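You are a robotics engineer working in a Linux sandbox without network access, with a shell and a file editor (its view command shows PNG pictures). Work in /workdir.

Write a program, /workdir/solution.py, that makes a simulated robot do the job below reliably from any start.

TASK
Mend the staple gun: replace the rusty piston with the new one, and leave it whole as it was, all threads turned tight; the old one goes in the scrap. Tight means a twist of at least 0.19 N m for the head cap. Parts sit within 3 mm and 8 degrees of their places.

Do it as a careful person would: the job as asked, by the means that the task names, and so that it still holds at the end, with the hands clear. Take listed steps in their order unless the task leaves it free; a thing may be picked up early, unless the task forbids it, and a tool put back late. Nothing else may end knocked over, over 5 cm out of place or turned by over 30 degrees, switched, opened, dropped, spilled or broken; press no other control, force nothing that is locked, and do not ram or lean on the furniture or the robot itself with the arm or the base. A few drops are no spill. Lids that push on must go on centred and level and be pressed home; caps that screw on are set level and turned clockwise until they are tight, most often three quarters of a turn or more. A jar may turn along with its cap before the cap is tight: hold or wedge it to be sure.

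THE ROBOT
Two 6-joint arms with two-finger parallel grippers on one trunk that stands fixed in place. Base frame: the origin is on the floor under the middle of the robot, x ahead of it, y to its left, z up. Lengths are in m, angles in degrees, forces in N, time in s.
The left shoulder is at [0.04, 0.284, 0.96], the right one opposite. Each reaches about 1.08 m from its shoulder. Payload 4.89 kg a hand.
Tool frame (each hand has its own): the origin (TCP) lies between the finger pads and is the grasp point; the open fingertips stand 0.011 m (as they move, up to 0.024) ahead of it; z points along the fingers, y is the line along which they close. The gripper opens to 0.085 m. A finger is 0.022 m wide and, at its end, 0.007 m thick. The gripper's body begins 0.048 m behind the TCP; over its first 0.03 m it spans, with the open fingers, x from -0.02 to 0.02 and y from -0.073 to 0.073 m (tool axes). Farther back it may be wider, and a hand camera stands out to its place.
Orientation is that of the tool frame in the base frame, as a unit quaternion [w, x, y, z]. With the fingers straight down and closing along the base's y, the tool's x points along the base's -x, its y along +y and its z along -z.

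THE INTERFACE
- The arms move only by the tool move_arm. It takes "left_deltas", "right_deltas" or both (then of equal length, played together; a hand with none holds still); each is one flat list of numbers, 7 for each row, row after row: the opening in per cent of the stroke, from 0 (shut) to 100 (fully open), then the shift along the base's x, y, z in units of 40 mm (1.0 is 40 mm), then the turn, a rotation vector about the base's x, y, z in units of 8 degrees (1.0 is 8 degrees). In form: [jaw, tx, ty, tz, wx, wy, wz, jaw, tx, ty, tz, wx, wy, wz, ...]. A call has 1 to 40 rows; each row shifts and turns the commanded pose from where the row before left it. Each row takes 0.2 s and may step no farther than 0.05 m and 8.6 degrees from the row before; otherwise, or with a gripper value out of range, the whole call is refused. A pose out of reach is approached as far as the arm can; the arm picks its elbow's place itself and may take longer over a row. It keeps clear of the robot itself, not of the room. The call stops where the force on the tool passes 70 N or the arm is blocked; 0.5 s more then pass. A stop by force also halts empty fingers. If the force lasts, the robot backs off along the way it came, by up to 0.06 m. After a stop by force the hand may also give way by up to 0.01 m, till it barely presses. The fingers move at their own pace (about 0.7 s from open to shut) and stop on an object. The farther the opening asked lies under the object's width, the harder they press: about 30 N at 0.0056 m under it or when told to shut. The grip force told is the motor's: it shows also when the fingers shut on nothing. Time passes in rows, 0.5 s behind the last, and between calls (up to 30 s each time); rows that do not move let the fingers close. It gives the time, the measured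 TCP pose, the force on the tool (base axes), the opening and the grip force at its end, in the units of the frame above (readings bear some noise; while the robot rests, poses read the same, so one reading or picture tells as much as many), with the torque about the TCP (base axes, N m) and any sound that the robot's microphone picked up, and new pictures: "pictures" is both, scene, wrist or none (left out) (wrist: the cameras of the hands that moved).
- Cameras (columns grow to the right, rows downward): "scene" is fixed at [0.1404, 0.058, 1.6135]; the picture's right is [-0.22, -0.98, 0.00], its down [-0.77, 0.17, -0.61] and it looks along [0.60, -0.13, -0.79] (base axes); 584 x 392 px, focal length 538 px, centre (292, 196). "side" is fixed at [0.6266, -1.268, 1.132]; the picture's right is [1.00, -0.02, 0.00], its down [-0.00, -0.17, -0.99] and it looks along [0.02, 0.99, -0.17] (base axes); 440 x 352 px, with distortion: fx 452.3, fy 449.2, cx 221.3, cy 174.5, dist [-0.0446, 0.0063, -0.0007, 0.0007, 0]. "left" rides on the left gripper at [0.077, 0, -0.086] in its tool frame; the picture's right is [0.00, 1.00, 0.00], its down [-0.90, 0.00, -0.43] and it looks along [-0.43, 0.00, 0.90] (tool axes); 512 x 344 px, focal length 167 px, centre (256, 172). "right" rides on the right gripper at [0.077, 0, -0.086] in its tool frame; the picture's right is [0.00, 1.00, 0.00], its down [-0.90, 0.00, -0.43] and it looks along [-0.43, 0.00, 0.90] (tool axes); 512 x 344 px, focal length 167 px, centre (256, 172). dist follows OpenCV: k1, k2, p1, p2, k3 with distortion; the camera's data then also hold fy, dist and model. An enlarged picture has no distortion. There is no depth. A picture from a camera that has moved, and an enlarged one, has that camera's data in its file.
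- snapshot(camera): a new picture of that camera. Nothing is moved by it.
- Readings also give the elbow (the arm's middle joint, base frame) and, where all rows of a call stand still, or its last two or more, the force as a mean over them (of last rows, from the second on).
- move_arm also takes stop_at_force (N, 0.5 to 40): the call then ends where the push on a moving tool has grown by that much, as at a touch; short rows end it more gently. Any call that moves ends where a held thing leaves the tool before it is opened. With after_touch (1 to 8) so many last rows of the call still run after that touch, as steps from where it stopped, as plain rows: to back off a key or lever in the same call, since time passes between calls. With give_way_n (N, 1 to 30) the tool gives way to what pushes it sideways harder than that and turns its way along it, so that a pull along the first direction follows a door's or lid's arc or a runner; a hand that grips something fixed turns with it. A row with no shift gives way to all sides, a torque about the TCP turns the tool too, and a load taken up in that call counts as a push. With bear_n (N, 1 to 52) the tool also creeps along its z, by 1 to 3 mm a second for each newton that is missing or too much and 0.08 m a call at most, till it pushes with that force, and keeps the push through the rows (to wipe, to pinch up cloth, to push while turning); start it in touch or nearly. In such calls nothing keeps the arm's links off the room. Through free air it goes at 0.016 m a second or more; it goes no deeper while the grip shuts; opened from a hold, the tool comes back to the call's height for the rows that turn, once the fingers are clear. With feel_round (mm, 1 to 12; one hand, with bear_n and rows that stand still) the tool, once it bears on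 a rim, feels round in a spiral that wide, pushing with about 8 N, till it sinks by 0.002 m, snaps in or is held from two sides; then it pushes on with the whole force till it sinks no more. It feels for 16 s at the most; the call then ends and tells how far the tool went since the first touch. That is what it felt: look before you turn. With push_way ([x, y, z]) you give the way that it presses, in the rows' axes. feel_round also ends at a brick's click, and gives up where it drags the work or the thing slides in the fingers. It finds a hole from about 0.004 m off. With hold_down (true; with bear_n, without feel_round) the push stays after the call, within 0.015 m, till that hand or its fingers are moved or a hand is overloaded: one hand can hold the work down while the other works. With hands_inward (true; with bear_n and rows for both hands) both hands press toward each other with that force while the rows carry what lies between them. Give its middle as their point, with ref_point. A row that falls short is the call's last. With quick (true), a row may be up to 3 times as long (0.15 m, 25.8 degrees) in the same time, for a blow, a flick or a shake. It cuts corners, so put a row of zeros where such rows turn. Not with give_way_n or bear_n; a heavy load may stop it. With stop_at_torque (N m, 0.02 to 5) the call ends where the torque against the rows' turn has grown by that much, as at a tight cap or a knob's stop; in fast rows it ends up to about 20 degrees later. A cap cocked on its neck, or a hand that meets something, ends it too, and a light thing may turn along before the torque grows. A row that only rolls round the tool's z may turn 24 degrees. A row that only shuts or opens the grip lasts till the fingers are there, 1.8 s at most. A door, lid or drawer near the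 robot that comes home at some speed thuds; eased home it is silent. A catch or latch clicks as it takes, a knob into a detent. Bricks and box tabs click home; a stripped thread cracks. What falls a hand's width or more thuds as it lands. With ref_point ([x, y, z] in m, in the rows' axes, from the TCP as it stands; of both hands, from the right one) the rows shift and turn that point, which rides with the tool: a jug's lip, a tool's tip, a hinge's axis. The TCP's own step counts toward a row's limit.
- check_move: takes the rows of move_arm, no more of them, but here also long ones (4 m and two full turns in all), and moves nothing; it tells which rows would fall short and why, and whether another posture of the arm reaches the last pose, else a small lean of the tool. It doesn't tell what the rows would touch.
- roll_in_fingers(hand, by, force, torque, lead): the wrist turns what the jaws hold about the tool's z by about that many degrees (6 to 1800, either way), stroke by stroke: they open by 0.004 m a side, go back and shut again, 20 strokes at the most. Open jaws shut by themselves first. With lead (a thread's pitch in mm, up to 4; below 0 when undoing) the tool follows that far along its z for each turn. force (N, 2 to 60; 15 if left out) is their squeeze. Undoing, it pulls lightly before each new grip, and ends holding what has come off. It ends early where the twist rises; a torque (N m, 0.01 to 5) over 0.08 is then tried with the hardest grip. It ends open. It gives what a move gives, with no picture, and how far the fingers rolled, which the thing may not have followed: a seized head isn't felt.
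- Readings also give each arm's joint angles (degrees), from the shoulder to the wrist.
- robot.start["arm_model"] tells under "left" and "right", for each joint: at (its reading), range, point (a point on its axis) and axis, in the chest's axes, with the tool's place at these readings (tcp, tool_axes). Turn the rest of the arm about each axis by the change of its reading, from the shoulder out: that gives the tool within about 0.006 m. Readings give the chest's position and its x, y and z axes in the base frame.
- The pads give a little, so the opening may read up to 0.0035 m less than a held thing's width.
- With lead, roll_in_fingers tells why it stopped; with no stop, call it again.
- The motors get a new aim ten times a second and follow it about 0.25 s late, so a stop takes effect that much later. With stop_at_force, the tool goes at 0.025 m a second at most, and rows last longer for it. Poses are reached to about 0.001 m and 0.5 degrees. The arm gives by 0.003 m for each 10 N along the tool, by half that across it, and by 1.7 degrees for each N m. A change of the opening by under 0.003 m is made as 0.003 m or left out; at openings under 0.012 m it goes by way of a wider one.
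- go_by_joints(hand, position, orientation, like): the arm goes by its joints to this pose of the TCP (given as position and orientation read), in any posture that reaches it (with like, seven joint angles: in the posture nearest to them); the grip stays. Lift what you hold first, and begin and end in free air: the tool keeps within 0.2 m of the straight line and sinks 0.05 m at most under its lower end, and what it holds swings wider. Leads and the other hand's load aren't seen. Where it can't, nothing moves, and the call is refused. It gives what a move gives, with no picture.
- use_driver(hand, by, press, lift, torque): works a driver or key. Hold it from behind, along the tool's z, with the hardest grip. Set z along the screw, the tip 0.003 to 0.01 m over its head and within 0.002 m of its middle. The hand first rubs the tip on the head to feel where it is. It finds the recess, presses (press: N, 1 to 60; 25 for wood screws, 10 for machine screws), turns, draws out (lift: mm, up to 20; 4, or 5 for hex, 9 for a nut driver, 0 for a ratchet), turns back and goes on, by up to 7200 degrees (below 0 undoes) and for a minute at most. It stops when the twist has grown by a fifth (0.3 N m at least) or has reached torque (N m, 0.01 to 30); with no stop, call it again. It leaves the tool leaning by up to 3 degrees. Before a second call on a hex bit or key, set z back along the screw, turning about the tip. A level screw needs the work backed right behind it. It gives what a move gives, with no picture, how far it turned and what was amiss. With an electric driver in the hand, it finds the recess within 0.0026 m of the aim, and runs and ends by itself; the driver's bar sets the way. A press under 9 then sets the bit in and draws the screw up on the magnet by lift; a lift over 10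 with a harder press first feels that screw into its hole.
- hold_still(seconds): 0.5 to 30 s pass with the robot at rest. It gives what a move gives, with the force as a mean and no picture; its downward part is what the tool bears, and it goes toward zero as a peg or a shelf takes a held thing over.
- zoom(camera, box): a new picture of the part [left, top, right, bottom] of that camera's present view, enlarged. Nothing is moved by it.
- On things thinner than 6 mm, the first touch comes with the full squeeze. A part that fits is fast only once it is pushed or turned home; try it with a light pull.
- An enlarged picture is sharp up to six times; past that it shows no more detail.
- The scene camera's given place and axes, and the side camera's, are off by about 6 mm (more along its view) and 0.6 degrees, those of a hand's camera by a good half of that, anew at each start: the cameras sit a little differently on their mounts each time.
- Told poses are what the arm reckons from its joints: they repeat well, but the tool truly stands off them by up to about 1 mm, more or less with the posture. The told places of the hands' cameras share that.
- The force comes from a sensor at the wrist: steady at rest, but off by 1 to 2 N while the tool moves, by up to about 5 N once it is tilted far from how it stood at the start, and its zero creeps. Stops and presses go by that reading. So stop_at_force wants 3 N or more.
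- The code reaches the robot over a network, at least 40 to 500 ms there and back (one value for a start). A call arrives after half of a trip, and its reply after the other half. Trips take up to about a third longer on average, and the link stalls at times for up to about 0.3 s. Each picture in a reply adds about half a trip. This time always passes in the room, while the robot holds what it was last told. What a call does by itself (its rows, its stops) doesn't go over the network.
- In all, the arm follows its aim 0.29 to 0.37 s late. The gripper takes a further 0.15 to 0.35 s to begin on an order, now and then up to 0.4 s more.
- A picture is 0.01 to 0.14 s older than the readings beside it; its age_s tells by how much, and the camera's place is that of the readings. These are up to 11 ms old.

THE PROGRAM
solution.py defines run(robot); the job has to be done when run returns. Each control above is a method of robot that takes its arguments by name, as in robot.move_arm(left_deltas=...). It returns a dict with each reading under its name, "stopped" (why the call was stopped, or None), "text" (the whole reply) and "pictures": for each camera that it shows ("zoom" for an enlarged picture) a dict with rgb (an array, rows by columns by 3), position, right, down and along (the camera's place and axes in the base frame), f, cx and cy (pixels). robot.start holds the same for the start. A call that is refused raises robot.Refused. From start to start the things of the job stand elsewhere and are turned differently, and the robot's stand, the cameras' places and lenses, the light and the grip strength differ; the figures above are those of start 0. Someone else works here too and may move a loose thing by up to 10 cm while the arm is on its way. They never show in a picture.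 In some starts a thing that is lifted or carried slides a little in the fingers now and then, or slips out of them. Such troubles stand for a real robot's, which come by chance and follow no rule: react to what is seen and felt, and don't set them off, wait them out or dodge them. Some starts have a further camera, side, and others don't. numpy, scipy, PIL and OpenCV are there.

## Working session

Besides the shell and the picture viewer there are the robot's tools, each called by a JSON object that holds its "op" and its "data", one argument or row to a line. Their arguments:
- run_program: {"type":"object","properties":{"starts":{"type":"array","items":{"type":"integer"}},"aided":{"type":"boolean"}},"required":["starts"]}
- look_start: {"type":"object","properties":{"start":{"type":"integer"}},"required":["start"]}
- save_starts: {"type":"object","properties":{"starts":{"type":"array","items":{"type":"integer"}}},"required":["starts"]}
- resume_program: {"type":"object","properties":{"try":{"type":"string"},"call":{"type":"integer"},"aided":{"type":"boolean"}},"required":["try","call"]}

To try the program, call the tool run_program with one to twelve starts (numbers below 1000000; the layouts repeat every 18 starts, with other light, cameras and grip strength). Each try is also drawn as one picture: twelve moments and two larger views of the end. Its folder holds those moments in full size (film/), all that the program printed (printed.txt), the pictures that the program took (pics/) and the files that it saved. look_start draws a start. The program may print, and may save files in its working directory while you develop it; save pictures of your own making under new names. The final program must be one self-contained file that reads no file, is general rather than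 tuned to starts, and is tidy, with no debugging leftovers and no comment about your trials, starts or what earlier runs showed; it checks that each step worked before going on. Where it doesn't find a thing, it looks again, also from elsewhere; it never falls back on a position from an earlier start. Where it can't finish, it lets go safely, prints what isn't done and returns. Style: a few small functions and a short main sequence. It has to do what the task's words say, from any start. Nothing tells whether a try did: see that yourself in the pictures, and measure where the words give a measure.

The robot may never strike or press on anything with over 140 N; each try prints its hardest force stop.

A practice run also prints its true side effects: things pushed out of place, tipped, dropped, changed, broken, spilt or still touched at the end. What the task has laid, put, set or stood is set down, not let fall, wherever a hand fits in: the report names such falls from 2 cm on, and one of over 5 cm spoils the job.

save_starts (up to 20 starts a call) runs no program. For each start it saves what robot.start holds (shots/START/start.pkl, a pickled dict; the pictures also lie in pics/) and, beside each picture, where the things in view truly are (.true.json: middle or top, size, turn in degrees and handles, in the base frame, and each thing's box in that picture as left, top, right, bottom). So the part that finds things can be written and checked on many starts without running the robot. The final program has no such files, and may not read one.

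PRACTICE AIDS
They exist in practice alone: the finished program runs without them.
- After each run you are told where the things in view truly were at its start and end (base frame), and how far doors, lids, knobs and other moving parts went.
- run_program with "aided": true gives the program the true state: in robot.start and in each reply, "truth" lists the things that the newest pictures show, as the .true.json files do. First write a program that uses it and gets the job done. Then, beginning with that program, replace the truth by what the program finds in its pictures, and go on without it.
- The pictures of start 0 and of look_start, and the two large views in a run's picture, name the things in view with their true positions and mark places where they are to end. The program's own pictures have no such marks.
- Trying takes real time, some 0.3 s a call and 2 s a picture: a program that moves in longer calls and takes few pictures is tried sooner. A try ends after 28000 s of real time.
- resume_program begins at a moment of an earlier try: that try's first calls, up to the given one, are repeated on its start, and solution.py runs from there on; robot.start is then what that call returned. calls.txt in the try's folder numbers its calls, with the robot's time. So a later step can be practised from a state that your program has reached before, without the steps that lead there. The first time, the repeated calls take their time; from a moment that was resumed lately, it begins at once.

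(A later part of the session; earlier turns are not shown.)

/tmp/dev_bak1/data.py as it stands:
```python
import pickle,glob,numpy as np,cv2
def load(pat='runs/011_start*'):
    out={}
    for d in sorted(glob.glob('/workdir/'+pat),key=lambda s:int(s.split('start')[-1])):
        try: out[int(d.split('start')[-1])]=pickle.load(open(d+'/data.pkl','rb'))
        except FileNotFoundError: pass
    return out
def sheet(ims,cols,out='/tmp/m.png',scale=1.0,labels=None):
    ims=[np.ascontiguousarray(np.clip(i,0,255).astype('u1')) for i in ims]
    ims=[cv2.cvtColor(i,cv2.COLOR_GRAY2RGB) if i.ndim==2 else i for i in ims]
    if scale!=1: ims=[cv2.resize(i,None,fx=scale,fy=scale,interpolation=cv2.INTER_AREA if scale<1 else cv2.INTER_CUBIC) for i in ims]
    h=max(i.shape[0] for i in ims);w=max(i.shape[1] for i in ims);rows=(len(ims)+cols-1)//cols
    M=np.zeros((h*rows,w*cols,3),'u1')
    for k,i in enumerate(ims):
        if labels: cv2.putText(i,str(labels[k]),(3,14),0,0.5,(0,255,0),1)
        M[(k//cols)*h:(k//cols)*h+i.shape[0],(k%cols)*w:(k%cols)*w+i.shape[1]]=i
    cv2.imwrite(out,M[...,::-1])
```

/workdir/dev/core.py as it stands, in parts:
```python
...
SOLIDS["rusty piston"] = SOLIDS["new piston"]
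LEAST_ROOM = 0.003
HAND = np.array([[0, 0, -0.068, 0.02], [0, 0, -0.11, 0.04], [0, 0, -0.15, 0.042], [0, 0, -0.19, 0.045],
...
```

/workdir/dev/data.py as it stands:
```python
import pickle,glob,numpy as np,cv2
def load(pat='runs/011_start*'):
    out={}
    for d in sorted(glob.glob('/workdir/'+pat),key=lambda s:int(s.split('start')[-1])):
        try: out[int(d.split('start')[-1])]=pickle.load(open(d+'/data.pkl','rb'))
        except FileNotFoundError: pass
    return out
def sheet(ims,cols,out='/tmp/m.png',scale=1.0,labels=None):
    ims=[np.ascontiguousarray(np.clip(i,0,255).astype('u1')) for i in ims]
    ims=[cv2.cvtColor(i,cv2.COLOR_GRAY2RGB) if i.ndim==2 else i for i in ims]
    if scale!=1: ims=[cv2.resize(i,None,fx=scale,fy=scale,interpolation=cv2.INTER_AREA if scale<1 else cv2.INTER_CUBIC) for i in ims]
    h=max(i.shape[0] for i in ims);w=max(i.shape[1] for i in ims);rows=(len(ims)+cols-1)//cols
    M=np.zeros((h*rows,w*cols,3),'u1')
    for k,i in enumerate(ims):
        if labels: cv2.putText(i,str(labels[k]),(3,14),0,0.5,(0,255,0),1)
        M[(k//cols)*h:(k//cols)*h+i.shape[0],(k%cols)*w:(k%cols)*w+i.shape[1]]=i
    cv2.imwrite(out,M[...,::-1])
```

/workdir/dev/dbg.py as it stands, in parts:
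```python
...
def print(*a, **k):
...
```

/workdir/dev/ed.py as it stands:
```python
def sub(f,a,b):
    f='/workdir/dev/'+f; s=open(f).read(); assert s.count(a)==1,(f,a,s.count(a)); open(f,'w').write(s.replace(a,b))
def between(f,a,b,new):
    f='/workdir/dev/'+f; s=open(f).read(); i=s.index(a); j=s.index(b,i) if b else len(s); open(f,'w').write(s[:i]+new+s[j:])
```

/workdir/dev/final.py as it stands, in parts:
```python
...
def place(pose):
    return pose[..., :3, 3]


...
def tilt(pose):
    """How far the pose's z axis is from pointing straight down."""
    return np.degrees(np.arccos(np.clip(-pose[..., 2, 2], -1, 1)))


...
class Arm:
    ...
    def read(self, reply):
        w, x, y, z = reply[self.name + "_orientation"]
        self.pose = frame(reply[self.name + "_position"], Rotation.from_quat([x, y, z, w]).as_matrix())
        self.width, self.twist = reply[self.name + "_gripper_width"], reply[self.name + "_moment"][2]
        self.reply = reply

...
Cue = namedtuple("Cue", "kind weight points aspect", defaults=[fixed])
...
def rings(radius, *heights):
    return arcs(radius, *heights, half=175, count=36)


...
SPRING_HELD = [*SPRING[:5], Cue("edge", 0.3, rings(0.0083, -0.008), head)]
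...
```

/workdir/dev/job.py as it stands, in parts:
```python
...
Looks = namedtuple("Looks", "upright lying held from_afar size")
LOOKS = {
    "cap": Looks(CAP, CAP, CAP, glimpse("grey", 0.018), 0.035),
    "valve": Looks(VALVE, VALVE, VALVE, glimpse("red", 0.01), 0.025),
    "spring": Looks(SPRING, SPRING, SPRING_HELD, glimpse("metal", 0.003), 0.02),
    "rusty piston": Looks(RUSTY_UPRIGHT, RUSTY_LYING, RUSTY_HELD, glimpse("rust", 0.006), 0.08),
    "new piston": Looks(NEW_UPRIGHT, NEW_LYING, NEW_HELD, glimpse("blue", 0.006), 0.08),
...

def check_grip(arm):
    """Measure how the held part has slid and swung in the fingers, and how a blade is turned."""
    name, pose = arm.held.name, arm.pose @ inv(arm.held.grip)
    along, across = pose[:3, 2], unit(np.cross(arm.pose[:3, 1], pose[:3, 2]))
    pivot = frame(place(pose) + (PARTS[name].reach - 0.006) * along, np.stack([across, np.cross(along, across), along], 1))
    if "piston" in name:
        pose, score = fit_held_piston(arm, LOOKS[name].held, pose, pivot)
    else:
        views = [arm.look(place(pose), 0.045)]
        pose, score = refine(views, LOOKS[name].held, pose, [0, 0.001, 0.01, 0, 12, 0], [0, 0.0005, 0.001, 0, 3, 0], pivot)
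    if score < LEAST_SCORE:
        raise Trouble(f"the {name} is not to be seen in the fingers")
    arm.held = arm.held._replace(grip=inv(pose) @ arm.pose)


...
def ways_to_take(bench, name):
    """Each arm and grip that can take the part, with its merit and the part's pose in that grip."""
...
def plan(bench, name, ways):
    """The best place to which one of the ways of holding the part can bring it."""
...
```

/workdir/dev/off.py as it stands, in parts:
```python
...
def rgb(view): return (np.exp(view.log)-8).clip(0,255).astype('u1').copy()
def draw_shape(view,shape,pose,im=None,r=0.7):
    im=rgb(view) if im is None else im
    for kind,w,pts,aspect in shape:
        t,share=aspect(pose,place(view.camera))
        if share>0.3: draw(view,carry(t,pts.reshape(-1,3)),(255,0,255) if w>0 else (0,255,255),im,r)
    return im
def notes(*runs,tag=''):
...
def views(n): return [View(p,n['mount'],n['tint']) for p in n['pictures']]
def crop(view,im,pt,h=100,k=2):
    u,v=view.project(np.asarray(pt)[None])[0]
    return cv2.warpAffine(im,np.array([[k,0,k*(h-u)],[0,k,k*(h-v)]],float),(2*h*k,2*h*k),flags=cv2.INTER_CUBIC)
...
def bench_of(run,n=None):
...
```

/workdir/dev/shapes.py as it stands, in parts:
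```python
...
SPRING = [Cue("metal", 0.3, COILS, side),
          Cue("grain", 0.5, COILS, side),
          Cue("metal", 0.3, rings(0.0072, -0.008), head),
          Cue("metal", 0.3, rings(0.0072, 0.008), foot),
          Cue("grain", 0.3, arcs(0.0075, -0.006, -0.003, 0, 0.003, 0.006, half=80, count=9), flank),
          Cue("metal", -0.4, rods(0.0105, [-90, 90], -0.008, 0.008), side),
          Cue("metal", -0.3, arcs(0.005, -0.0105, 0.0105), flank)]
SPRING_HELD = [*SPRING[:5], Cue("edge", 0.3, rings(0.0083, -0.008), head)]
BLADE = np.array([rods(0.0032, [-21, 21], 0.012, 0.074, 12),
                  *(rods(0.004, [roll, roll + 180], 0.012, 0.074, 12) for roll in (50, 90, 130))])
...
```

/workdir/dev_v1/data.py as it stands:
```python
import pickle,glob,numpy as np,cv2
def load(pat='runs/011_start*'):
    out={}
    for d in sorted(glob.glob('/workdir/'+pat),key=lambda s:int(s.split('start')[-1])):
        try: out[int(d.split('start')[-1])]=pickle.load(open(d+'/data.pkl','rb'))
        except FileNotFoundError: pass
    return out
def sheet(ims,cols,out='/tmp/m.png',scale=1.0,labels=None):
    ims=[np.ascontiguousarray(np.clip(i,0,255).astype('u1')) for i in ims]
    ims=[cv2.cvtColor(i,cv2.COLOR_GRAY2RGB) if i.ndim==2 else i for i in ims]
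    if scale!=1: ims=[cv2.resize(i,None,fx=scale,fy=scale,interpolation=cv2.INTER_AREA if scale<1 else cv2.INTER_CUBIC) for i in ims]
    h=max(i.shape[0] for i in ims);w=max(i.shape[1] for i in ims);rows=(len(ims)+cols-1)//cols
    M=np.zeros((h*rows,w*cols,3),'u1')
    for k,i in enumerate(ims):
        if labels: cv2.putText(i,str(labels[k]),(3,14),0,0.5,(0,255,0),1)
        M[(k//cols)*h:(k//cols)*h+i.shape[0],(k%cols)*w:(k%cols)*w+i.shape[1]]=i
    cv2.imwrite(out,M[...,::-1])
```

```bash
cd /workdir && cat > /tmp/a.py <<'E'
exec(open('/workdir/dev/off.py').read())
N=notes('03*',tag='check_grip spring')
ims=[];L=[]
for n in N:
    v=views(n)[0]; p=n['pose']
    t=n['truth'].get('valve spring')
    print(n['run'],n['n'],place(p),round(tilt(p),1),[round(f[1],2) for f in n['fits']],t and (t['centre'],t['tilt']))
    ims+=[crop(v,rgb(v),place(p),80,2),crop(v,draw_shape(v,SPRING_HELD,p),place(p),80,2)]
sheet(ims[-12:],4)
E
python3 /tmp/a.py
```

```text
034:1010 180 [0.7196 0.1393 0.9433] 0.0 [np.float64(0.42)] ([0.719, 0.14, 0.942], 0)
034:1010 229 [0.7196 0.1397 0.9431] 0.4 [np.float64(0.32)] ([0.719, 0.14, 0.942], 0)
034:1010 276 [0.7201 0.1399 0.9429] 0.2 [np.float64(0.49)] ([0.72, 0.14, 0.942], 0)
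034:1010 323 [0.7191 0.1398 0.9429] 0.3 [np.float64(0.37)] ([0.719, 0.14, 0.942], 1)
034:1010 370 [0.7201 0.1393 0.9427] 0.1 [np.float64(0.36)] ([0.72, 0.139, 0.942], 0)
036:1002 193 [ 0.6831 -0.037   0.9418] 16.8 [np.float64(0.7)] ([0.683, -0.038, 0.944], 1)
036:1010 202 [0.7198 0.1407 0.9405] 9.2 [np.float64(0.89)] ([0.72, 0.14, 0.941], 180)
037:1020 294 [ 0.6855 -0.0371  0.942 ] 8.9 [np.float64(0.74)] ([0.685, -0.037, 0.942], 180)
037:1023 190 [ 0.6483 -0.0033  0.9507] 15.0 [np.float64(0.74)] ([0.649, -0.002, 0.942], 179)
037:1023 208 [ 0.65   -0.0019  0.9356] 15.3 [np.float64(0.79)] ([0.648, -0.002, 0.934], 164)
037:1023 226 [ 0.6479 -0.0011  0.942 ] 11.9 [np.float64(0.88)] ([0.646, -0.001, 0.941], 149)
```

View /tmp/m.png

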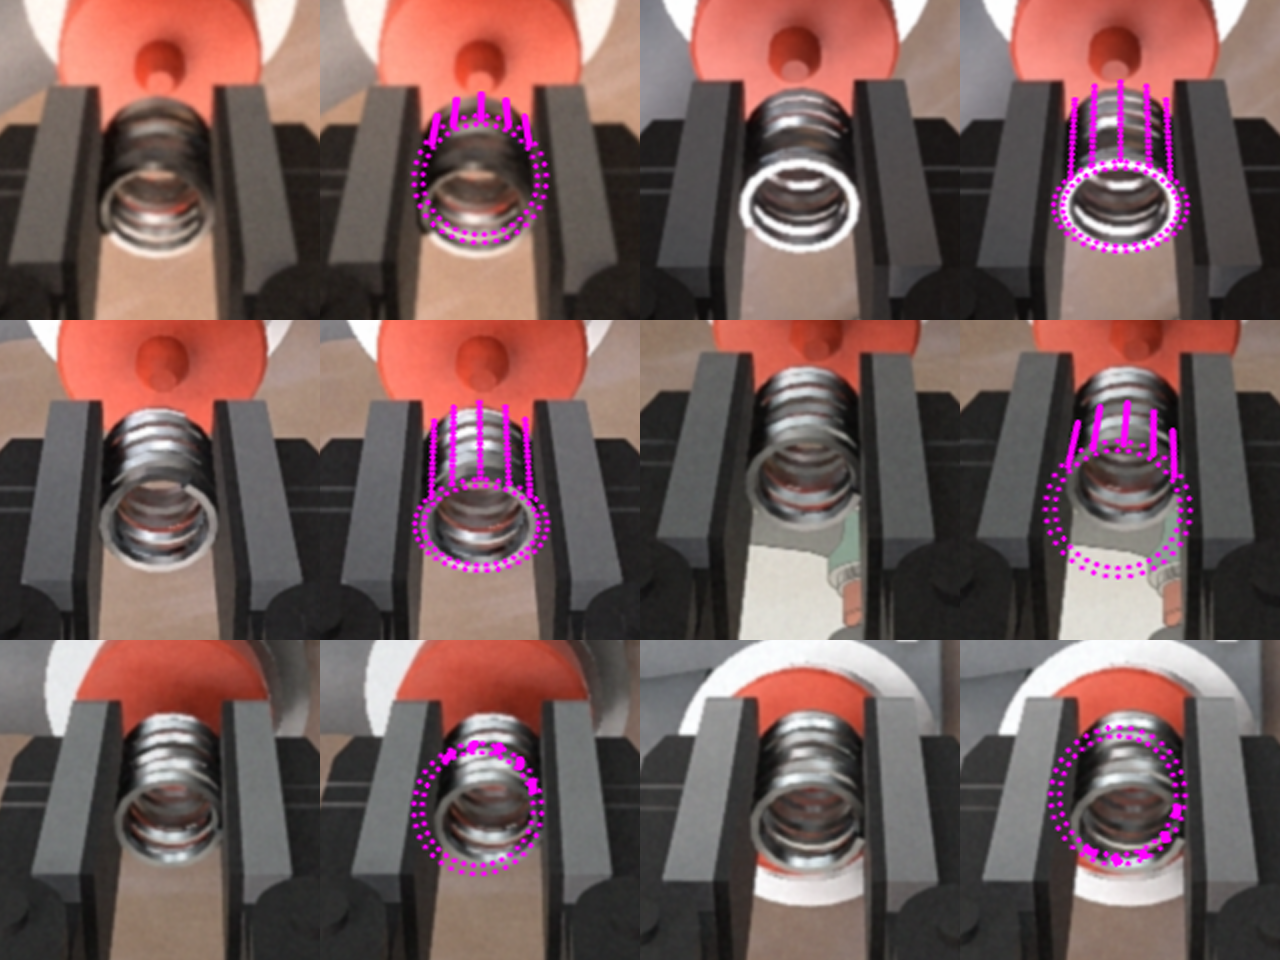

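```bash
cd /workdir && cat > /tmp/a.py <<'E'
exec(open('/workdir/dev/off.py').read())
for nm,tn in (('valve','head valve'),('cap','head cap'),('new piston','new piston')):
    N=notes('03[3-7]*',tag='check_grip '+nm)
    T=np.array([tilt(n['pose']) for n in N]); S=np.array([n['fits'][-1][1] if nm!='new piston' else n['fits'][-1][1] for n in N])
    print(nm,len(N),np.round(np.percentile(T,[50,90,100]),1),np.round(np.percentile(S,[0,10,50]),2))
    for n in N:
        if tilt(n['pose'])>3.5:
            t=n['truth'].get(tn); print('   ',n['run'],n['n'],round(tilt(n['pose']),1),t and t['tilt'])
E
python3 /tmp/a.py; awk '/^#137/,/^#260/' runs/037_start1020/log.txt | grep '^#' | cut -c1-150
```

```text
valve 25 [0.5 1.  1.8] [0.74 0.77 0.83]
cap 22 [0.4 0.5 0.6] [0.58 0.61 0.71]
new piston 73 [ 1.   3.5 18.5] [0.   0.2  1.27]
    034:204 76 4.9 2
    034:204 287 7.1 2
    034:204 306 7.9 8
    034:1001 245 12.5 13
    034:1001 263 18.1 20
    034:1001 281 18.5 22
    034:1012 46 6.4 7
    036:1012 77 3.6 3
#137 !!! Trouble: the valve slipped out of the fingers
#149 overview   scores []
#153 find_near cap True [ 0.5351 -0.0276  0.766 ] tilt 0.0 scores [0.82 0.82 0.39 0.39 0.47 0.47]
#157 find_near valve False [ 0.6849 -0.0372  0.901 ] tilt 0.0 scores [0.31 0.35 0.44]
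#161 find_near valve True [0.7424 0.0184 0.7574] tilt 154.0 scores [0.66 0.66 0.6  0.6  0.86 0.86]
#165 find_near spring True [0.7877 0.0675 0.749 ] tilt 0.0 scores [0.96 0.96 0.3  0.3 ]
#169 find_near new piston True [ 0.6852 -0.0374  0.885 ] tilt 0.0 scores [0.83 0.83 0.83]
#169 plan spring right table [0.6949 0.0928 0.749 ] tilt 0 lean 0 merit 0.079 ways 23 cpu 3
#172 confirm spring [0.7872 0.0672 0.749 ] tilt 0.0 scores [0.93]
#179 !!! Trouble: there is no room to move the valve
#191 overview   scores []
#195 find_near cap True [ 0.5352 -0.0278  0.766 ] tilt 0.0 scores [0.85 0.85 0.38 0.38 0.49 0.49]
#199 find_near valve True [0.7729 0.0488 0.7574] tilt 154.0 scores [0.61 0.61 0.52 0.52 0.49 0.66]
#203 find_near spring True [0.695  0.0933 0.749 ] tilt 0.0 scores [0.87 0.87 0.28 0.28]
#207 find_near new piston True [ 0.6849 -0.0371  0.885 ] tilt 0.0 scores [0.79 0.78 0.78]
#207 plan valve right table [0.4549 0.0728 0.758 ] tilt 90 lean 150 merit 0.047 ways 8 cpu 1
#210 confirm valve [0.78   0.0528 0.7574] tilt 154.0 scores [0.58]
#217 plan valve right table [ 0.6149 -0.1272  0.751 ] tilt 0 lean 52 merit 0.060 ways 64 cpu 3
#226 confirm valve  scores [0.38]
#226 !!! Trouble: the valve is not where it was expected
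#238 overview   scores []
#242 find_near cap True [ 0.5352 -0.0275  0.766 ] tilt 0.0 scores [0.85 0.85 0.37 0.37 0.5  0.5 ]
#246 find_near valve True [ 0.6164 -0.1192  0.758 ] tilt 90.0 scores [0.44 0.44 0.83 0.83 0.5  0.5 ]
#250 find_near spring True [0.6952 0.0928 0.749 ] tilt 0.0 scores [0.89 0.89 0.27 0.27]
#254 find_near new piston True [ 0.685  -0.0372  0.885 ] tilt 0.0 scores [0.82 0.82 0.82]
#254 plan valve right table [0.7749 0.0728 0.758 ] tilt 90 lean 101 merit 0.066 ways 42 cpu 5
#257 confirm valve [ 0.6167 -0.1194  0.758 ] tilt 90.0 scores [0.9]
#264 plan valve right table [0.4549 0.0728 0.751 ] tilt 0 lean 38 merit 0.067 ways 43 cpu 2
#266 confirm valve [0.7753 0.0723 0.758 ] tilt 90.0 scores [0.8]
#275 confirm valve [0.4555 0.0723 0.751 ] tilt 0.0 scores [0.89]
#280 check_grip valve [ 0.6852 -0.0377  0.9324] tilt 0.8 scores [0.87]
#286 confirm valve [ 0.685  -0.0369  0.901 ] tilt 0.0 scores [0.86]
#289 confirm spring [0.6947 0.0925 0.749 ] tilt 0.0 scores [0.89]
#294 check_grip spring [ 0.6855 -0.0371  0.942 ] tilt 8.9 scores [0.74]
#300 confirm spring [ 0.6863 -0.0363  0.919 ] tilt 0.0 scores [0.91]
#302 confirm spring [ 0.6865 -0.0365  0.919 ] tilt 0.0 scores [0.91]
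#305 confirm cap [ 0.5357 -0.0277  0.766 ] tilt 0.0 scores [0.77]
#310 check_grip cap [ 0.6849 -0.0377  0.954 ] tilt 0.1 scores [0.62]
#316 confirm cap [ 0.6851 -0.037   0.9125] tilt 0.0 scores [0.81]
#318 confirm cap [ 0.6846 -0.0371  0.9125] tilt 0.0 scores [0.74]
```

```bash
cd /workdir && python3 - <<'E'
exec(open('/workdir/dev/ed.py').read())
sub('shapes.py','''SPRING_HELD = [*SPRING[:5], Cue("edge", 0.3, rings(0.0083, -0.008), head)]\n''','')
sub('job.py','Looks(SPRING, SPRING, SPRING_HELD,','Looks(SPRING, SPRING, None,')
sub('job.py','''        check_grip(arm)
        if in_holder:''','''        if LOOKS[name].held:
            check_grip(arm)
        if in_holder:''')
E
./mk; cat > /tmp/a.py <<'E'
exec(open('/workdir/dev/off.py').read())
b=bench_of('037_start1013',178)
print({k:(place(v).round(3),round(float(tilt(v)))) for k,v in b.things.items()})
for LEAST_ROOM in (0.003,0.002,0.001):
    w=ways_to_take(b,'valve'); print(LEAST_ROOM,len(w),[ (round(x[0],4),x[2].name,round(float(tilt(x[1]@x[3])))) for x in w][:5])
    if w:
        p=plan(b,'valve',w); print(p.kind,place(p.target),tilt(p.target))
E
python3 /tmp/a.py
```

```text
{'stand': (array([ 0.  , -0.  ,  0.96]), 180), 'gun': (array([ 0.649, -0.002,  0.739]), 180), 'leaflet': (array([0.808, 0.038, 0.739]), 180), 'tray': (array([ 0.862, -0.249,  0.739]), 180), 'holder': (array([0.481, 0.129, 0.739]), 180), 'rusty piston': (array([ 0.871, -0.258,  0.757]), 83), 'cap': (array([0.499, 0.009, 0.764]), 0), 'valve': (array([0.611, 0.065, 0.756]), 154), 'spring': (array([0.564, 0.102, 0.747]), 0), 'new piston': (array([ 0.649, -0.003,  0.883]), 0)}
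0.003 0 []
0.002 4 [(np.float64(0.0001), 'right', 25), (np.float64(-0.0066), 'right', 18), (np.float64(-0.0326), 'left', 25), (np.float64(-0.033), 'left', 18)]
table [ 0.6188 -0.1515  0.7561] 90.00000000000001
0.001 4 [(np.float64(0.0001), 'right', 25), (np.float64(-0.0066), 'right', 18), (np.float64(-0.0326), 'left', 25), (np.float64(-0.033), 'left', 18)]
table [ 0.6188 -0.1515  0.7561] 90.00000000000001
```

```bash
cd /workdir && sed -i 's/^LEAST_ROOM = 0.003/LEAST_ROOM = 0.002/' dev/core.py && ./mk
```

```text
(no output)
```

{"op": "run_program", "data": {
  "starts": [1013,1023,1024,1025,1026,1027,1028,1029,1030,1031,1032,1033],
  "aided": true
}}

```text
start 1013: the program ran to its end; ended at 741 s after 283 calls; force stops 0; side effects: none; picture: runs/038_start1013/film.png
truly, at the start (base frame, m): new piston middle [0.454, 0.097, 0.75], turned 42.0 degrees; head cap middle [0.649, -0.001, 0.907], turned -45.0 degrees; scrap top [0.867, -0.255, 0.744], turned -43.0 degrees; piston holder middle [0.484, 0.128, 0.779], turned -15.0 degrees
truly, at the end (base frame, m): new piston middle [0.649, -0.001, 0.855], turned -47.0 degrees; head cap middle [0.649, -0.001, 0.907], turned 10.0 degrees; rusty piston middle [0.863, -0.231, 0.754], turned -166.0 degrees; scrap top [0.867, -0.255, 0.744], turned -43.0 degrees
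103 the rusty piston met nothing to rest on; 161 the valve slipped out of the fingers

start 1023: the program ran to its end; ended at 626 s after 240 calls; force stops 0; side effects: none; picture: runs/038_start1023/film.png
truly, at the start (base frame, m): new piston middle [0.5, 0.078, 0.75], turned 69.0 degrees; head cap middle [0.649, -0.001, 0.907], turned -45.0 degrees; scrap top [0.91, -0.157, 0.744], turned -54.0 degrees; piston holder middle [0.504, 0.12, 0.779], turned -7.0 degrees
truly, at the end (base frame, m): new piston middle [0.649, -0.001, 0.855], turned -45.0 degrees; head cap middle [0.649, -0.001, 0.907], turned -38.0 degrees; rusty piston middle [0.915, -0.14, 0.754], turned -7.0 degrees; scrap top [0.91, -0.157, 0.744], turned -54.0 degrees
89 the cap slipped out of the fingers

start 1024: the program ran to its end; ended at 697 s after 260 calls; force stops 0; side effects: none; picture: runs/038_start1024/film.png
truly, at the start (base frame, m): new piston middle [0.441, -0.192, 0.75], turned 86.0 degrees; head cap middle [0.458, -0.31, 0.907], turned -90.0 degrees; scrap top [0.494, -0.612, 0.744], turned -95.0 degrees; piston holder middle [0.507, -0.118, 0.779], turned -63.0 degrees; scrap tray middle [0.494, -0.612, 0.755], turned -95.0 degrees
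truly, at the end (base frame, m): new piston middle [0.458, -0.31, 0.855], turned -91.0 degrees; head cap middle [0.458, -0.31, 0.907], turned 52.0 degrees; rusty piston middle [0.506, -0.598, 0.753], turned -176.0 degrees; scrap top [0.494, -0.612, 0.744], turned -95.0 degrees
90 the valve slipped out of the fingers

start 1025: the program ran to its end; ended at 552 s after 228 calls; force stops 0; side effects: wgun worn was dropped, not set down; picture: runs/038_start1025/film.png
truly, at the start (base frame, m): new piston middle [0.332, -0.291, 0.75], turned -62.0 degrees; head cap middle [0.408, -0.41, 0.907], turned -90.0 degrees; scrap top [0.397, -0.71, 0.744], turned -94.0 degrees; piston holder middle [0.514, -0.289, 0.779], turned -78.0 degrees
truly, at the end (base frame, m): new piston middle [0.408, -0.41, 0.855], turned 89.0 degrees; head cap middle [0.408, -0.41, 0.907], turned 44.0 degrees; rusty piston middle [0.408, -0.685, 0.753], turned -91.0 degrees; scrap top [0.397, -0.71, 0.744], turned -94.0 degrees
107 the rusty piston slipped out of the fingers

start 1026: the program ran to its end; ended at 892 s after 466 calls; force stops 0; side effects: wgun piston on the floor; picture: runs/038_start1026/film.png
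truly, at the start (base frame, m): new piston middle [0.561, -0.024, 0.75], turned 20.0 degrees; head cap middle [0.649, -0.001, 0.907], turned -45.0 degrees; scrap top [0.807, -0.267, 0.744], turned -44.0 degrees; piston holder middle [0.491, 0.096, 0.779], turned -39.0 degrees; leaflet middle [0.829, 0.131, 0.873], turned -62.0 degrees
truly, at the end (base frame, m): new piston middle [0.761, -0.119, 0.009], turned -160.0 degrees; head cap middle [0.649, -0.001, 0.907], turned -45.0 degrees; scrap top [0.807, -0.267, 0.744], turned -44.0 degrees
53 the new piston slipped out of the fingers; 135 the new piston is not to be seen; 211 the new piston is not to be seen; 295 the new piston is not to be seen; 379 the new piston is not to be seen; 463 the new piston is not to be seen; 464  the rusty piston is

start 1027: the simulator could not run this start; take another

start 1028: the program ran to its end; ended at 1306 s after 614 calls; force stops 0; side effects: wgun cap on the floor; picture: runs/038_start1028/film.png
truly, at the start (base frame, m): new piston middle [0.67, 0.285, 0.75], turned 113.0 degrees; head cap middle [0.72, 0.14, 0.907], turned -45.0 degrees; scrap top [0.989, -0.082, 0.744], turned -45.0 degrees; piston holder middle [0.532, 0.201, 0.779], turned -83.0 degrees
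truly, at the end (base frame, m): new piston middle [0.72, 0.14, 0.855], turned 138.0 degrees; head valve middle [0.72, 0.14, 0.903], turned -121.0 degrees; valve spring middle [0.637, 0.12, 0.748], turned -55.0 degrees; head cap middle [0.927, 0.158, 0.025], turned -63.0 degrees; rusty piston middle [1.002, -0.086, 0.754], turned 78.0 degrees; scrap top [0.989, -0.082, 0.744], turned -45.0 degrees
44 the new piston slipped out of the fingers; 179 the cap slipped out of the fingers; 266 the cap is not to be seen; 350 the cap is not to be seen; 434 the cap is not to be seen; 522 the cap is not to be seen; 610 the cap is not to be seen; 611  the cap is not

start 1029: the program ran to its end; ended at 835 s after 322 calls; force stops 0; side effects: none; picture: runs/038_start1029/film.png
truly, at the start (base frame, m): new piston middle [0.742, 0.083, 0.75], turned -171.0 degrees; head cap middle [0.649, -0.001, 0.907], turned -45.0 degrees; scrap top [0.887, -0.27, 0.744], turned -12.0 degrees; piston holder middle [0.641, 0.2, 0.779], turned -37.0 degrees; leaflet middle [0.86, 0.248, 0.873], turned -58.0 degrees
truly, at the end (base frame, m): new piston middle [0.649, -0.001, 0.855], turned 134.0 degrees; head cap middle [0.649, -0.001, 0.907], turned 84.0 degrees; rusty piston middle [0.897, -0.261, 0.754], turned 67.0 degrees; scrap top [0.887, -0.27, 0.744], turned -12.0 degrees
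44 the new piston slipped out of the fingers; 75 the new piston slipped out of the fingers; 210 the blade stands askew in the fingers

start 1030: the simulator could not run this start; take another

start 1031: the program ran to its end; ended at 509 s after 231 calls; force stops 0; side effects: none; picture: runs/038_start1031/film.png
truly, at the start (base frame, m): new piston middle [0.454, 0.097, 0.75], turned 42.0 degrees; head cap middle [0.649, -0.001, 0.907], turned -45.0 degrees; scrap top [0.867, -0.255, 0.744], turned -43.0 degrees; piston holder middle [0.484, 0.128, 0.779], turned -15.0 degrees
truly, at the end (base frame, m): new piston middle [0.649, -0.002, 0.855], turned -46.0 degrees; head cap middle [0.649, -0.001, 0.907], turned 30.0 degrees; rusty piston middle [0.882, -0.254, 0.754], turned 64.0 degrees; scrap top [0.867, -0.255, 0.744], turned -43.0 degrees
102 the valve slipped out of the fingers

start 1032: the program ran to its end; ended at 529 s after 217 calls; force stops 0; side effects: wgun worn was dropped, not set down; picture: runs/038_start1032/film.png
truly, at the start (base frame, m): new piston middle [0.666, 0.235, 0.75], turned 122.0 degrees; head cap middle [0.649, 0.14, 0.907], turned -45.0 degrees; scrap top [0.86, -0.124, 0.744], turned -21.0 degrees; piston holder middle [0.473, 0.163, 0.779], turned -46.0 degrees
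truly, at the end (base frame, m): new piston middle [0.649, 0.14, 0.855], turned 134.0 degrees; head cap middle [0.649, 0.14, 0.907], turned 83.0 degrees; rusty piston middle [0.871, -0.156, 0.754], turned -122.0 degrees; scrap top [0.86, -0.124, 0.744], turned -21.0 degrees
99 the rusty piston slipped out of the fingers

start 1033: the program ran to its end; ended at 680 s after 286 calls; force stops 0; side effects: none; picture: runs/038_start1033/film.png
truly, at the start (base frame, m): new piston middle [0.508, 0.193, 0.75], turned -20.0 degrees; head cap middle [0.408, 0.19, 0.907], turned -90.0 degrees; scrap top [0.419, -0.198, 0.744], turned -65.0 degrees; piston holder middle [0.302, 0.246, 0.779], turned -89.0 degrees
truly, at the end (base frame, m): new piston middle [0.408, 0.19, 0.855], turned -90.0 degrees; head cap middle [0.408, 0.19, 0.907], turned 53.0 degrees; rusty piston middle [0.434, -0.202, 0.754], turned -143.0 degrees; scrap top [0.419, -0.198, 0.744], turned -65.0 degrees; brown swatch middle [0.373, -0.58, 0.756], turned -90.0 degrees
53 the new piston slipped out of the fingers; 165 the blade stands askew in the fingers
```

```bash
cd /workdir && awk '/^#8[0-9] /,/^#125/' runs/038_start1013/log.txt | cut -c1-160 | sed -n '1,48p'; echo; awk '/^#3[0-9] /,/^#66/' runs/038_start1026/log.txt | cut -c1-160 | tail -42
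```

```text
#83 plan valve right table [0.5587 0.2485 0.749 ] tilt 0 lean 0 merit 0.079 ways 32 cpu 5
  84 t201 r n2 j60 [0.498  0.0086 0.808 ] F [ 0.4  0.  -0.1] Mz 0.0 w 0.0512 g 0.2
  85 t204 r n10 j60 [ 0.6488 -0.0012  0.9503] F [-0.3 -0.1  1.1] Mz 0.0 w 0.0512 g 0.0
     truth head valve [0.649, -0.001, 0.903] -45.0 0 
     truth valve spring [0.649, -0.001, 0.918] -45.0 0 
#86 confirm valve [ 0.649  -0.0016  0.899 ] tilt 0.0 scores [0.88]
  87 t206 r n1 j60 [ 0.6498 -0.0013  0.9444] F [ 0.2 -0.2  0.3] Mz 0.01 w 0.0512 g 0.0
  88 t209 r n8 j60 _force=6 [ 0.6492 -0.0014  0.9147] F [-0.5  0.6 -0.5] Mz 0.01 w 0.0512 g 0.1
  89 t211 r n2 j31 [ 0.6492 -0.0014  0.9148] F [-0.5  0.4 -0.5] Mz 0.0 w 0.0339 g 23.8
     truth head valve [0.649, -0.001, 0.904] -45.0 0 [-0.5 -0.2 10.8]
  90 t214 r n13 j31 [0.5591 0.2482 0.783 ] F [-0.1 -0.4 -0.2] Mz 0.0 w 0.0339 g 23.9
     truth head valve [0.56, 0.249, 0.772] -89.0 1 [-0.8 -0.9 11. ]
     truth valve spring [0.56, 0.249, 0.786] -89.0 1 [-0.8 -0.9 -3. ]
  91 t220 r n27 j31 _force=4.0 [0.5593 0.2484 0.7647] F [-0.2 -0.3  0.8] Mz 0.01 w 0.0339 g 23.8 stopped in row 23 (right hand): touch
     truth head valve [0.56, 0.249, 0.754] -89.0 1 [-0.6 -0.7 10.7]
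     truth valve spring [0.561, 0.249, 0.768] -89.0 1 [-0.6 -1.7 -3.3]
  92 t222 r n2 j60 [0.5593 0.2484 0.7648] F [ 0.1 -0.5  0. ] Mz 0.0 w 0.0512 g 0.0
     truth head valve [0.56, 0.249, 0.753] -89.0 0 [-0.6 -0.7 11.8]
     truth valve spring [0.56, 0.249, 0.768] -89.0 0 [-0.6 -0.7 -3.2]
  93 t223 r n1 j60 [0.5584 0.2475 0.7997] F [-0.1  0.  -0.4] Mz -0.02 w 0.0512 g 0.1
#93 plan rusty piston right tray [ 0.8726 -0.2616  0.7569] tilt 83 lean 45 merit 0.015 ways 32 cpu 4
  94 t230 r n2 j35 [0.5587 0.2477 0.7998] F [ 0.2  0.3 -0.5] Mz -0.01 w 0.0301 g 0.0
  95 t233 r n11 j35 [ 0.646  -0.0128  0.9503] F [ 0.9  0.9 -1.7] Mz 0.08 w 0.0301 g 0.0
  96 t236 r n9 j35 _force=6 [ 0.6456 -0.0129  0.9149] F [ 0.7  0.  -1. ] Mz 0.11 w 0.0301 g 0.0
  97 t238 r n2 j0 [ 0.6456 -0.0129  0.9149] F [ 0.6  0.1 -0.7] Mz 0.1 w 0.0141 g 26.0
  98 t245 r n28 j0 [ 0.8815 -0.29    0.818 ] F [ 0.   0.5 -0.3] Mz 0.02 w 0.0141 g 26.6
     truth brown swatch [1.169, -0.571, 0.756] -45.0 0 
     truth beige swatch [1.293, -0.447, 0.756] -45.0 0 
     truth rusty piston [0.866, -0.233, 0.8] -167.0 84 
#99 confirm tray [ 0.8704 -0.253   0.739 ] tilt 180.0 scores [0.83]
     truth rusty piston [0.866, -0.233, 0.801] -167.0 84 
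#100 check_grip rusty piston [ 0.8724 -0.2603  0.8021] tilt 83.0 scores [1.16 1.23 1.12 1.1  1.39]
  101 t252 r n3 j0 [ 0.8817 -0.2911  0.8073] F [-0.1  0.6 -0.4] Mz 0.01 w 0.0141 g 27.1
     truth rusty piston [0.866, -0.234, 0.79] -166.0 84 [35.5  1.7 50.4]
  102 t261 r n40 j0 _force=4.0 [ 0.882  -0.2913  0.7701] F [ 0.3 -0.2  3.2] Mz 0.05 w 0.0141 g 26.9
     truth rusty piston [0.866, -0.234, 0.757] -164.0 88 [38.3  1.5 47.3]
  103 t263 r n3 j0 _force=4.0 [ 0.8827 -0.2919  0.7683] F [ 1.6 -0.8  5.5] Mz 0.05 w 0.0136 g 26.9
     truth rusty piston [0.867, -0.235, 0.76] -161.0 94 [40.8  1.5 43.4]
#103 !!! Trouble: the rusty piston met nothing to rest on
  104 t268 r n20 j0 _force=15 [ 0.8825 -0.2907  0.8649] F [-0.2  0.  -0.2] Mz -0.04 w 0.0136 g 26.5
     truth rusty piston [0.866, -0.234, 0.857] -160.0 95 [41.3  0.8 42.9]
  105 t272 r n14 j0 [ 0.6885 -0.1456  1.1697] F [0.5 0.1 0.2] Mz -0.01 w 0.0136 g 26.4
     truth rusty piston [0.649, -0.154, 1.125] -97.0 56 [40.1  0.3 44.9]
  108 t275 r n6 j0 [ 0.6083 -0.0313  1.1699] F [ 0.3 -0.4 -0.2] Mz -0.01 w 0.0136 g 26.9
     truth rusty piston [0.571, -0.048, 1.125] -86.0 56 [40.8 -0.1 44.9]
  111 t279 r n6 j0 [0.5273 0.0829 1.1696] F [ 0.9 -0.8 -0.2] Mz -0.01 w 0.0136 g 27.1
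     truth rusty piston [0.495, 0.059, 1.125] -74.0 56 [40.1 -0.6 44.7]
     truth rusty piston [0.495, 0.06, 1.125] -74.0 56 

  406 t767 r n7 j100 [ 0.6315 -0.0914  0.9137] F [-0.2  0.  -0.5] Mz 0.05 w 0.0849 g 0.0
  408 t770 r n5 j100 [ 0.7161 -0.1763  0.9141] F [0.4 0.5 0.1] Mz 0.03 w 0.0849 g 0.0
#409 find_near new piston False [ 0.7281 -0.0792  0.754 ] tilt 83.0 scores [0.37 0.34 0.35]
  410 t779 r n25 j100 [ 0.7964 -0.0178  0.9138] F [-0.1 -0.3 -0.7] Mz 0.05 w 0.0849 g 0.2
  412 t782 r n5 j100 [0.7111 0.0667 0.914 ] F [ 0.6  0.  -0.2] Mz 0.06 w 0.0849 g 0.0
#413 find_near new piston False [ 0.6992 -0.0305  0.754 ] tilt 83.0 scores [0.43 0.27 0.27]
  414 t787 r n10 j100 [0.5571 0.0523 1.1702] F [ 0.5  0.6 -0.4] Mz 0.03 w 0.0849 g 0.0
  417 t790 r n6 j100 [0.4416 0.1315 1.1699] F [ 0.7 -0.2 -0.4] Mz 0.03 w 0.0849 g 0.2
  420 t793 r n6 j100 [0.3268 0.2111 1.1704] F [ 0.5 -0.3 -0.1] Mz 0.05 w 0.0849 g 0.1
#422 overview   scores []
  423 t797 r n11 j100 [0.59   0.0841 0.9819] F [ 0.   0.4 -0.5] Mz 0.07 w 0.0849 g 0.0
  425 t800 r n6 j100 [0.5298 0.1884 0.9819] F [ 0.9 -0.1 -0.3] Mz 0.05 w 0.0849 g 0.0
#426 find_near new piston False [0.493  0.0977 0.8221] tilt 0.0 scores [0.05 0.12 0.14]
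  427 t812 r n21 j100 [ 0.6971 -0.0418  0.9932] F [ 0.1  0.4 -0.5] Mz 0.06 w 0.0849 g 0.1
  429 t815 r n5 j100 [ 0.8007 -0.1023  0.994 ] F [ 0.4  0.5 -0.5] Mz 0.05 w 0.0849 g 0.2
#430 find_near new piston False [ 0.7872 -0.005   0.754 ] tilt 83.0 scores [0.44 0.36 0.43]
  431 t820 r n10 j100 [ 0.5056 -0.0299  0.9139] F [ 0.6  0.4 -0.2] Mz 0.04 w 0.0849 g 0.0
  433 t822 r n5 j100 [ 0.6095 -0.09    0.9138] F [0.1 0.3 0. ] Mz 0.04 w 0.0849 g 0.1
#434 find_near new piston False [0.5957 0.0069 0.754 ] tilt 83.0 scores [0.36 0.33 0.35]
  435 t830 r n21 j100 [ 0.8012 -0.0327  0.9133] F [0.2 0.5 0.3] Mz 0.02 w 0.0849 g 0.1
  437 t832 r n5 j100 [0.7408 0.0712 0.9142] F [ 0.8 -0.1 -0.3] Mz 0.02 w 0.0849 g 0.1
#438 find_near new piston False [ 0.704  -0.0197  0.754 ] tilt 83.0 scores [0.4  0.29 0.31]
  439 t838 r n16 j100 [ 0.7728 -0.3839  1.1702] F [ 0.5  0.8 -0.4] Mz 0.01 w 0.0849 g 0.1
  442 t841 r n6 j100 [ 0.7387 -0.2482  1.17  ] F [ 0.7 -0.1 -0.5] Mz 0.05 w 0.0849 g 0.1
  445 t845 r n6 j100 [ 0.7046 -0.1126  1.1703] F [0.3 0.  0. ] Mz 0.04 w 0.0849 g 0.0
#447 overview   scores []
  448 t848 r n10 j100 [0.5898 0.0842 0.982 ] F [ 1.1 -0.4 -0.3] Mz 0.05 w 0.0849 g 0.1
  450 t851 r n6 j100 [0.5301 0.1884 0.982 ] F [ 1.4 -0.3  0. ] Mz 0.03 w 0.0849 g 0.0
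#451 find_near new piston False [0.493  0.0977 0.8221] tilt 0.0 scores [0.05 0.13 0.15]
  452 t861 r n12 j100 [ 0.8127 -0.0561  0.9145] F [ 0.5  0.4 -0.1] Mz 0.04 w 0.0849 g 0.1
  454 t864 r n6 j100 [0.7283 0.0287 0.9143] F [ 0.5 -0.1 -0.2] Mz 0.04 w 0.0849 g 0.0
#455 find_near new piston False [ 0.7155 -0.068   0.754 ] tilt 83.0 scores [0.31 0.25 0.28]
  456 t868 r n7 j100 [ 0.8415 -0.0924  0.9141] F [ 0.1  0.9 -0.5] Mz 0.02 w 0.0849 g 0.0
  458 t870 r n6 j100 [0.7815 0.0118 0.9143] F [ 0.9 -0.1 -0.3] Mz 0.04 w 0.0849 g 0.1
#459 find_near new piston False [ 0.7446 -0.0786  0.754 ] tilt 83.0 scores [0.35 0.17 0.26]
  460 t878 r n18 j100 [ 0.6982 -0.1241  0.9543] F [ 0.6  0.5 -0.2] Mz 0.05 w 0.0849 g 0.0
  462 t880 r n5 j100 [ 0.8177 -0.1243  0.9542] F [ 0.1  0.3 -0.1] Mz 0.02 w 0.0849 g 0.0
#463 find_near new piston False [ 0.7574 -0.047   0.754 ] tilt 83.0 scores [0.35 0.32 0.35]
#463 !!! Trouble: the new piston is not to be seen
  464 t887 r n20 j100 _force=15 [ 0.8179 -0.1245  1.0537] F [ 0.6 -0.2 -0.7] Mz 0.02 w 0.0849 g 0.1
#464 !!! Not done: the rusty piston is not in the scrap; the new piston is not in the gun; the cap is not screwed tight
  465 t892 r n18 j100 [ 0.38   -0.5588  1.1993] F [ 0.7  0.6 -0.5] Mz 0.04 w 0.0849 g 0.2
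```

```bash
cd /workdir && awk '/^#4[0-9] plan/{p=1} /^#6[0-9] /{if(p)exit} p' runs/038_start1026/log.txt | cut -c1-140 | head -24; echo; awk '/^#17[0-9] /{p=1} /^#19[0-9] /{if(p)exit} p' runs/038_start1028/log.txt | cut -c1-140 | head -16; cat > /tmp/a.py <<'E'
exec(open('/workdir/dev/off.py').read())
N=notes('03[3-8]*',tag='confirm tray'); E1=[];E2=[];A=[]
for n in N:
    t=[v for k,v in n['truth'].items() if k.startswith('scrap')]
    if not t or n['pose'] is None: continue
    t=t[0]; c=np.array(t.get('centre',t.get('top')))
    E1.append((place(n['things']['tray'])-c)[:2]);E2.append((place(n['pose'])-c)[:2])
    A.append((np.degrees(np.arctan2(*n['things']['tray'][1::-1,0]))-t['yaw']+90)%180-90)
for E in (E1,E2): print(len(E),np.mean(E,0)*1000,np.percentile(np.linalg.norm(E,axis=1)*1000,[50,90,100]))
print(np.percentile(np.abs(A),[50,90,100]), t)
E
python3 /tmp/a.py
```

```text
#47 plan new piston right holder [0.4927 0.0976 0.8221] tilt 0 lean 38 merit 0.031 ways 37 cpu 0
  48 t90 r n8 j35 [ 0.5906 -0.1815  0.8035] F [1.9 1.1 0.6] Mz 0.09 w 0.0303 g 0.1
#49 confirm new piston [ 0.6063 -0.1551  0.754 ] tilt 83.0 scores [0.8]
  50 t92 r n1 j35 [ 0.5906 -0.1814  0.7983] F [2.  0.8 0.7] Mz 0.13 w 0.0303 g 0.1
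  51 t94 r n8 j35 _force=6 [ 0.5908 -0.1815  0.7678] F [2.2 1.1 0.6] Mz 0.11 w 0.0303 g 0.1
  52 t96 r n2 j0 [ 0.5908 -0.1815  0.7677] F [2.  1.1 0.7] Mz 0.1 w 0.0135 g 40.7
#52 INJECTED new piston
  53 t101 r n22 j0 [ 0.5907 -0.1816  0.9064] F [ 2.1  0.8 -0.1] Mz 0.1 w 0.0 g 33.1
     truth new piston [0.761, -0.119, 0.009] -158.0 81 
#53 !!! Trouble: the new piston slipped out of the fingers
  54 t102 r n2 j14 [ 0.5907 -0.1816  0.9064] F [ 2.1  0.9 -0.2] Mz 0.1 w 0.012 g 0.1
  55 t107 r n20 j14 _force=15 [ 0.5909 -0.1819  1.0066] F [ 2.   0.9 -0.3] Mz 0.1 w 0.012 g 0.1
  56 t109 r n2 j100 [ 0.591  -0.1819  1.0066] F [ 2.2  1.  -0.5] Mz 0.11 w 0.0849 g 0.1
  57 t114 r n23 j100 [ 0.6851 -0.148   1.1706] F [ 0.   0.2 -0.2] Mz 0.03 w 0.0849 g 0.1
  60 t117 r n6 j100 [ 0.6046 -0.0339  1.1703] F [ 0.7 -0.4 -0.3] Mz 0.03 w 0.0849 g 0.1
  63 t119 r n6 j100 [0.5247 0.0806 1.1705] F [0.5 0.5 0.3] Mz 0.03 w 0.0849 g 0.1

#170 confirm valve [0.7199 0.1393 0.9003] tilt 0.0 scores [0.85]
  171 t402 l n3 j60 [0.7196 0.1397 0.9631] F [-0.3  0.4 -0.6] Mz -0.02 w 0.0508 g 0.0
#172 confirm spring [0.7197 0.1393 0.9183] tilt 0.0 scores [0.79]
  173 t404 l n2 j82 [0.7195 0.1396 0.9631] F [ 0.   0.7 -0.6] Mz -0.02 w 0.07 g 0.1
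  174 t407 l n9 j82 [0.7088 0.2906 0.8095] F [-0.4  0.4  0.3] Mz 0.0 w 0.07 g 0.2
#175 confirm cap [0.7085 0.2902 0.7653] tilt 0.0 scores [0.85]
  176 t410 l n1 j82 [0.7085 0.2906 0.8043] F [-0.4  0.4  0.4] Mz 0.01 w 0.07 g 0.1
  177 t413 l n8 j82 _force=6 [0.7086 0.2903 0.7742] F [0.1 0.4 0. ] Mz 0.0 w 0.07 g 0.0
  178 t415 l n2 j40 [0.7085 0.2903 0.7742] F [-0.5  0.5  0.2] Mz -0.01 w 0.0522 g 30.7
#178 INJECTED cap
  179 t420 l n14 j40 [0.7195 0.14   1.0647] F [-0.4  0.3  0.2] Mz 0.01 w 0.0339 g 0.0 heard: thud, thud
     truth head cap [0.926, 0.155, 0.027] -57.0 176 
#179 !!! Trouble: the cap slipped out of the fingers
  180 t422 l n2 j54 [0.7195 0.14   1.0647] F [-0.4  0.4  0.1] Mz 0.0 w 0.0458 g 0.1
     truth head cap [0.927, 0.158, 0.025] -63.0 180 
  181 t424 l n2 j100 [0.7195 0.14   1.0647] F [-0.6  0.6  0.3] Mz 0.01 w 0.0851 g 0.0
35 [-1.5886  2.7736] [ 3.542   7.5421 10.0355]
35 [ 0.1339 -2.0749] [ 2.8511  5.654  10.5463]
[0.5    1.6332 3.474 ] {'name': 'scrap', 'top': [0.419, -0.198, 0.744], 'size': [0.144, 0.114], 'yaw': -65.0}
```

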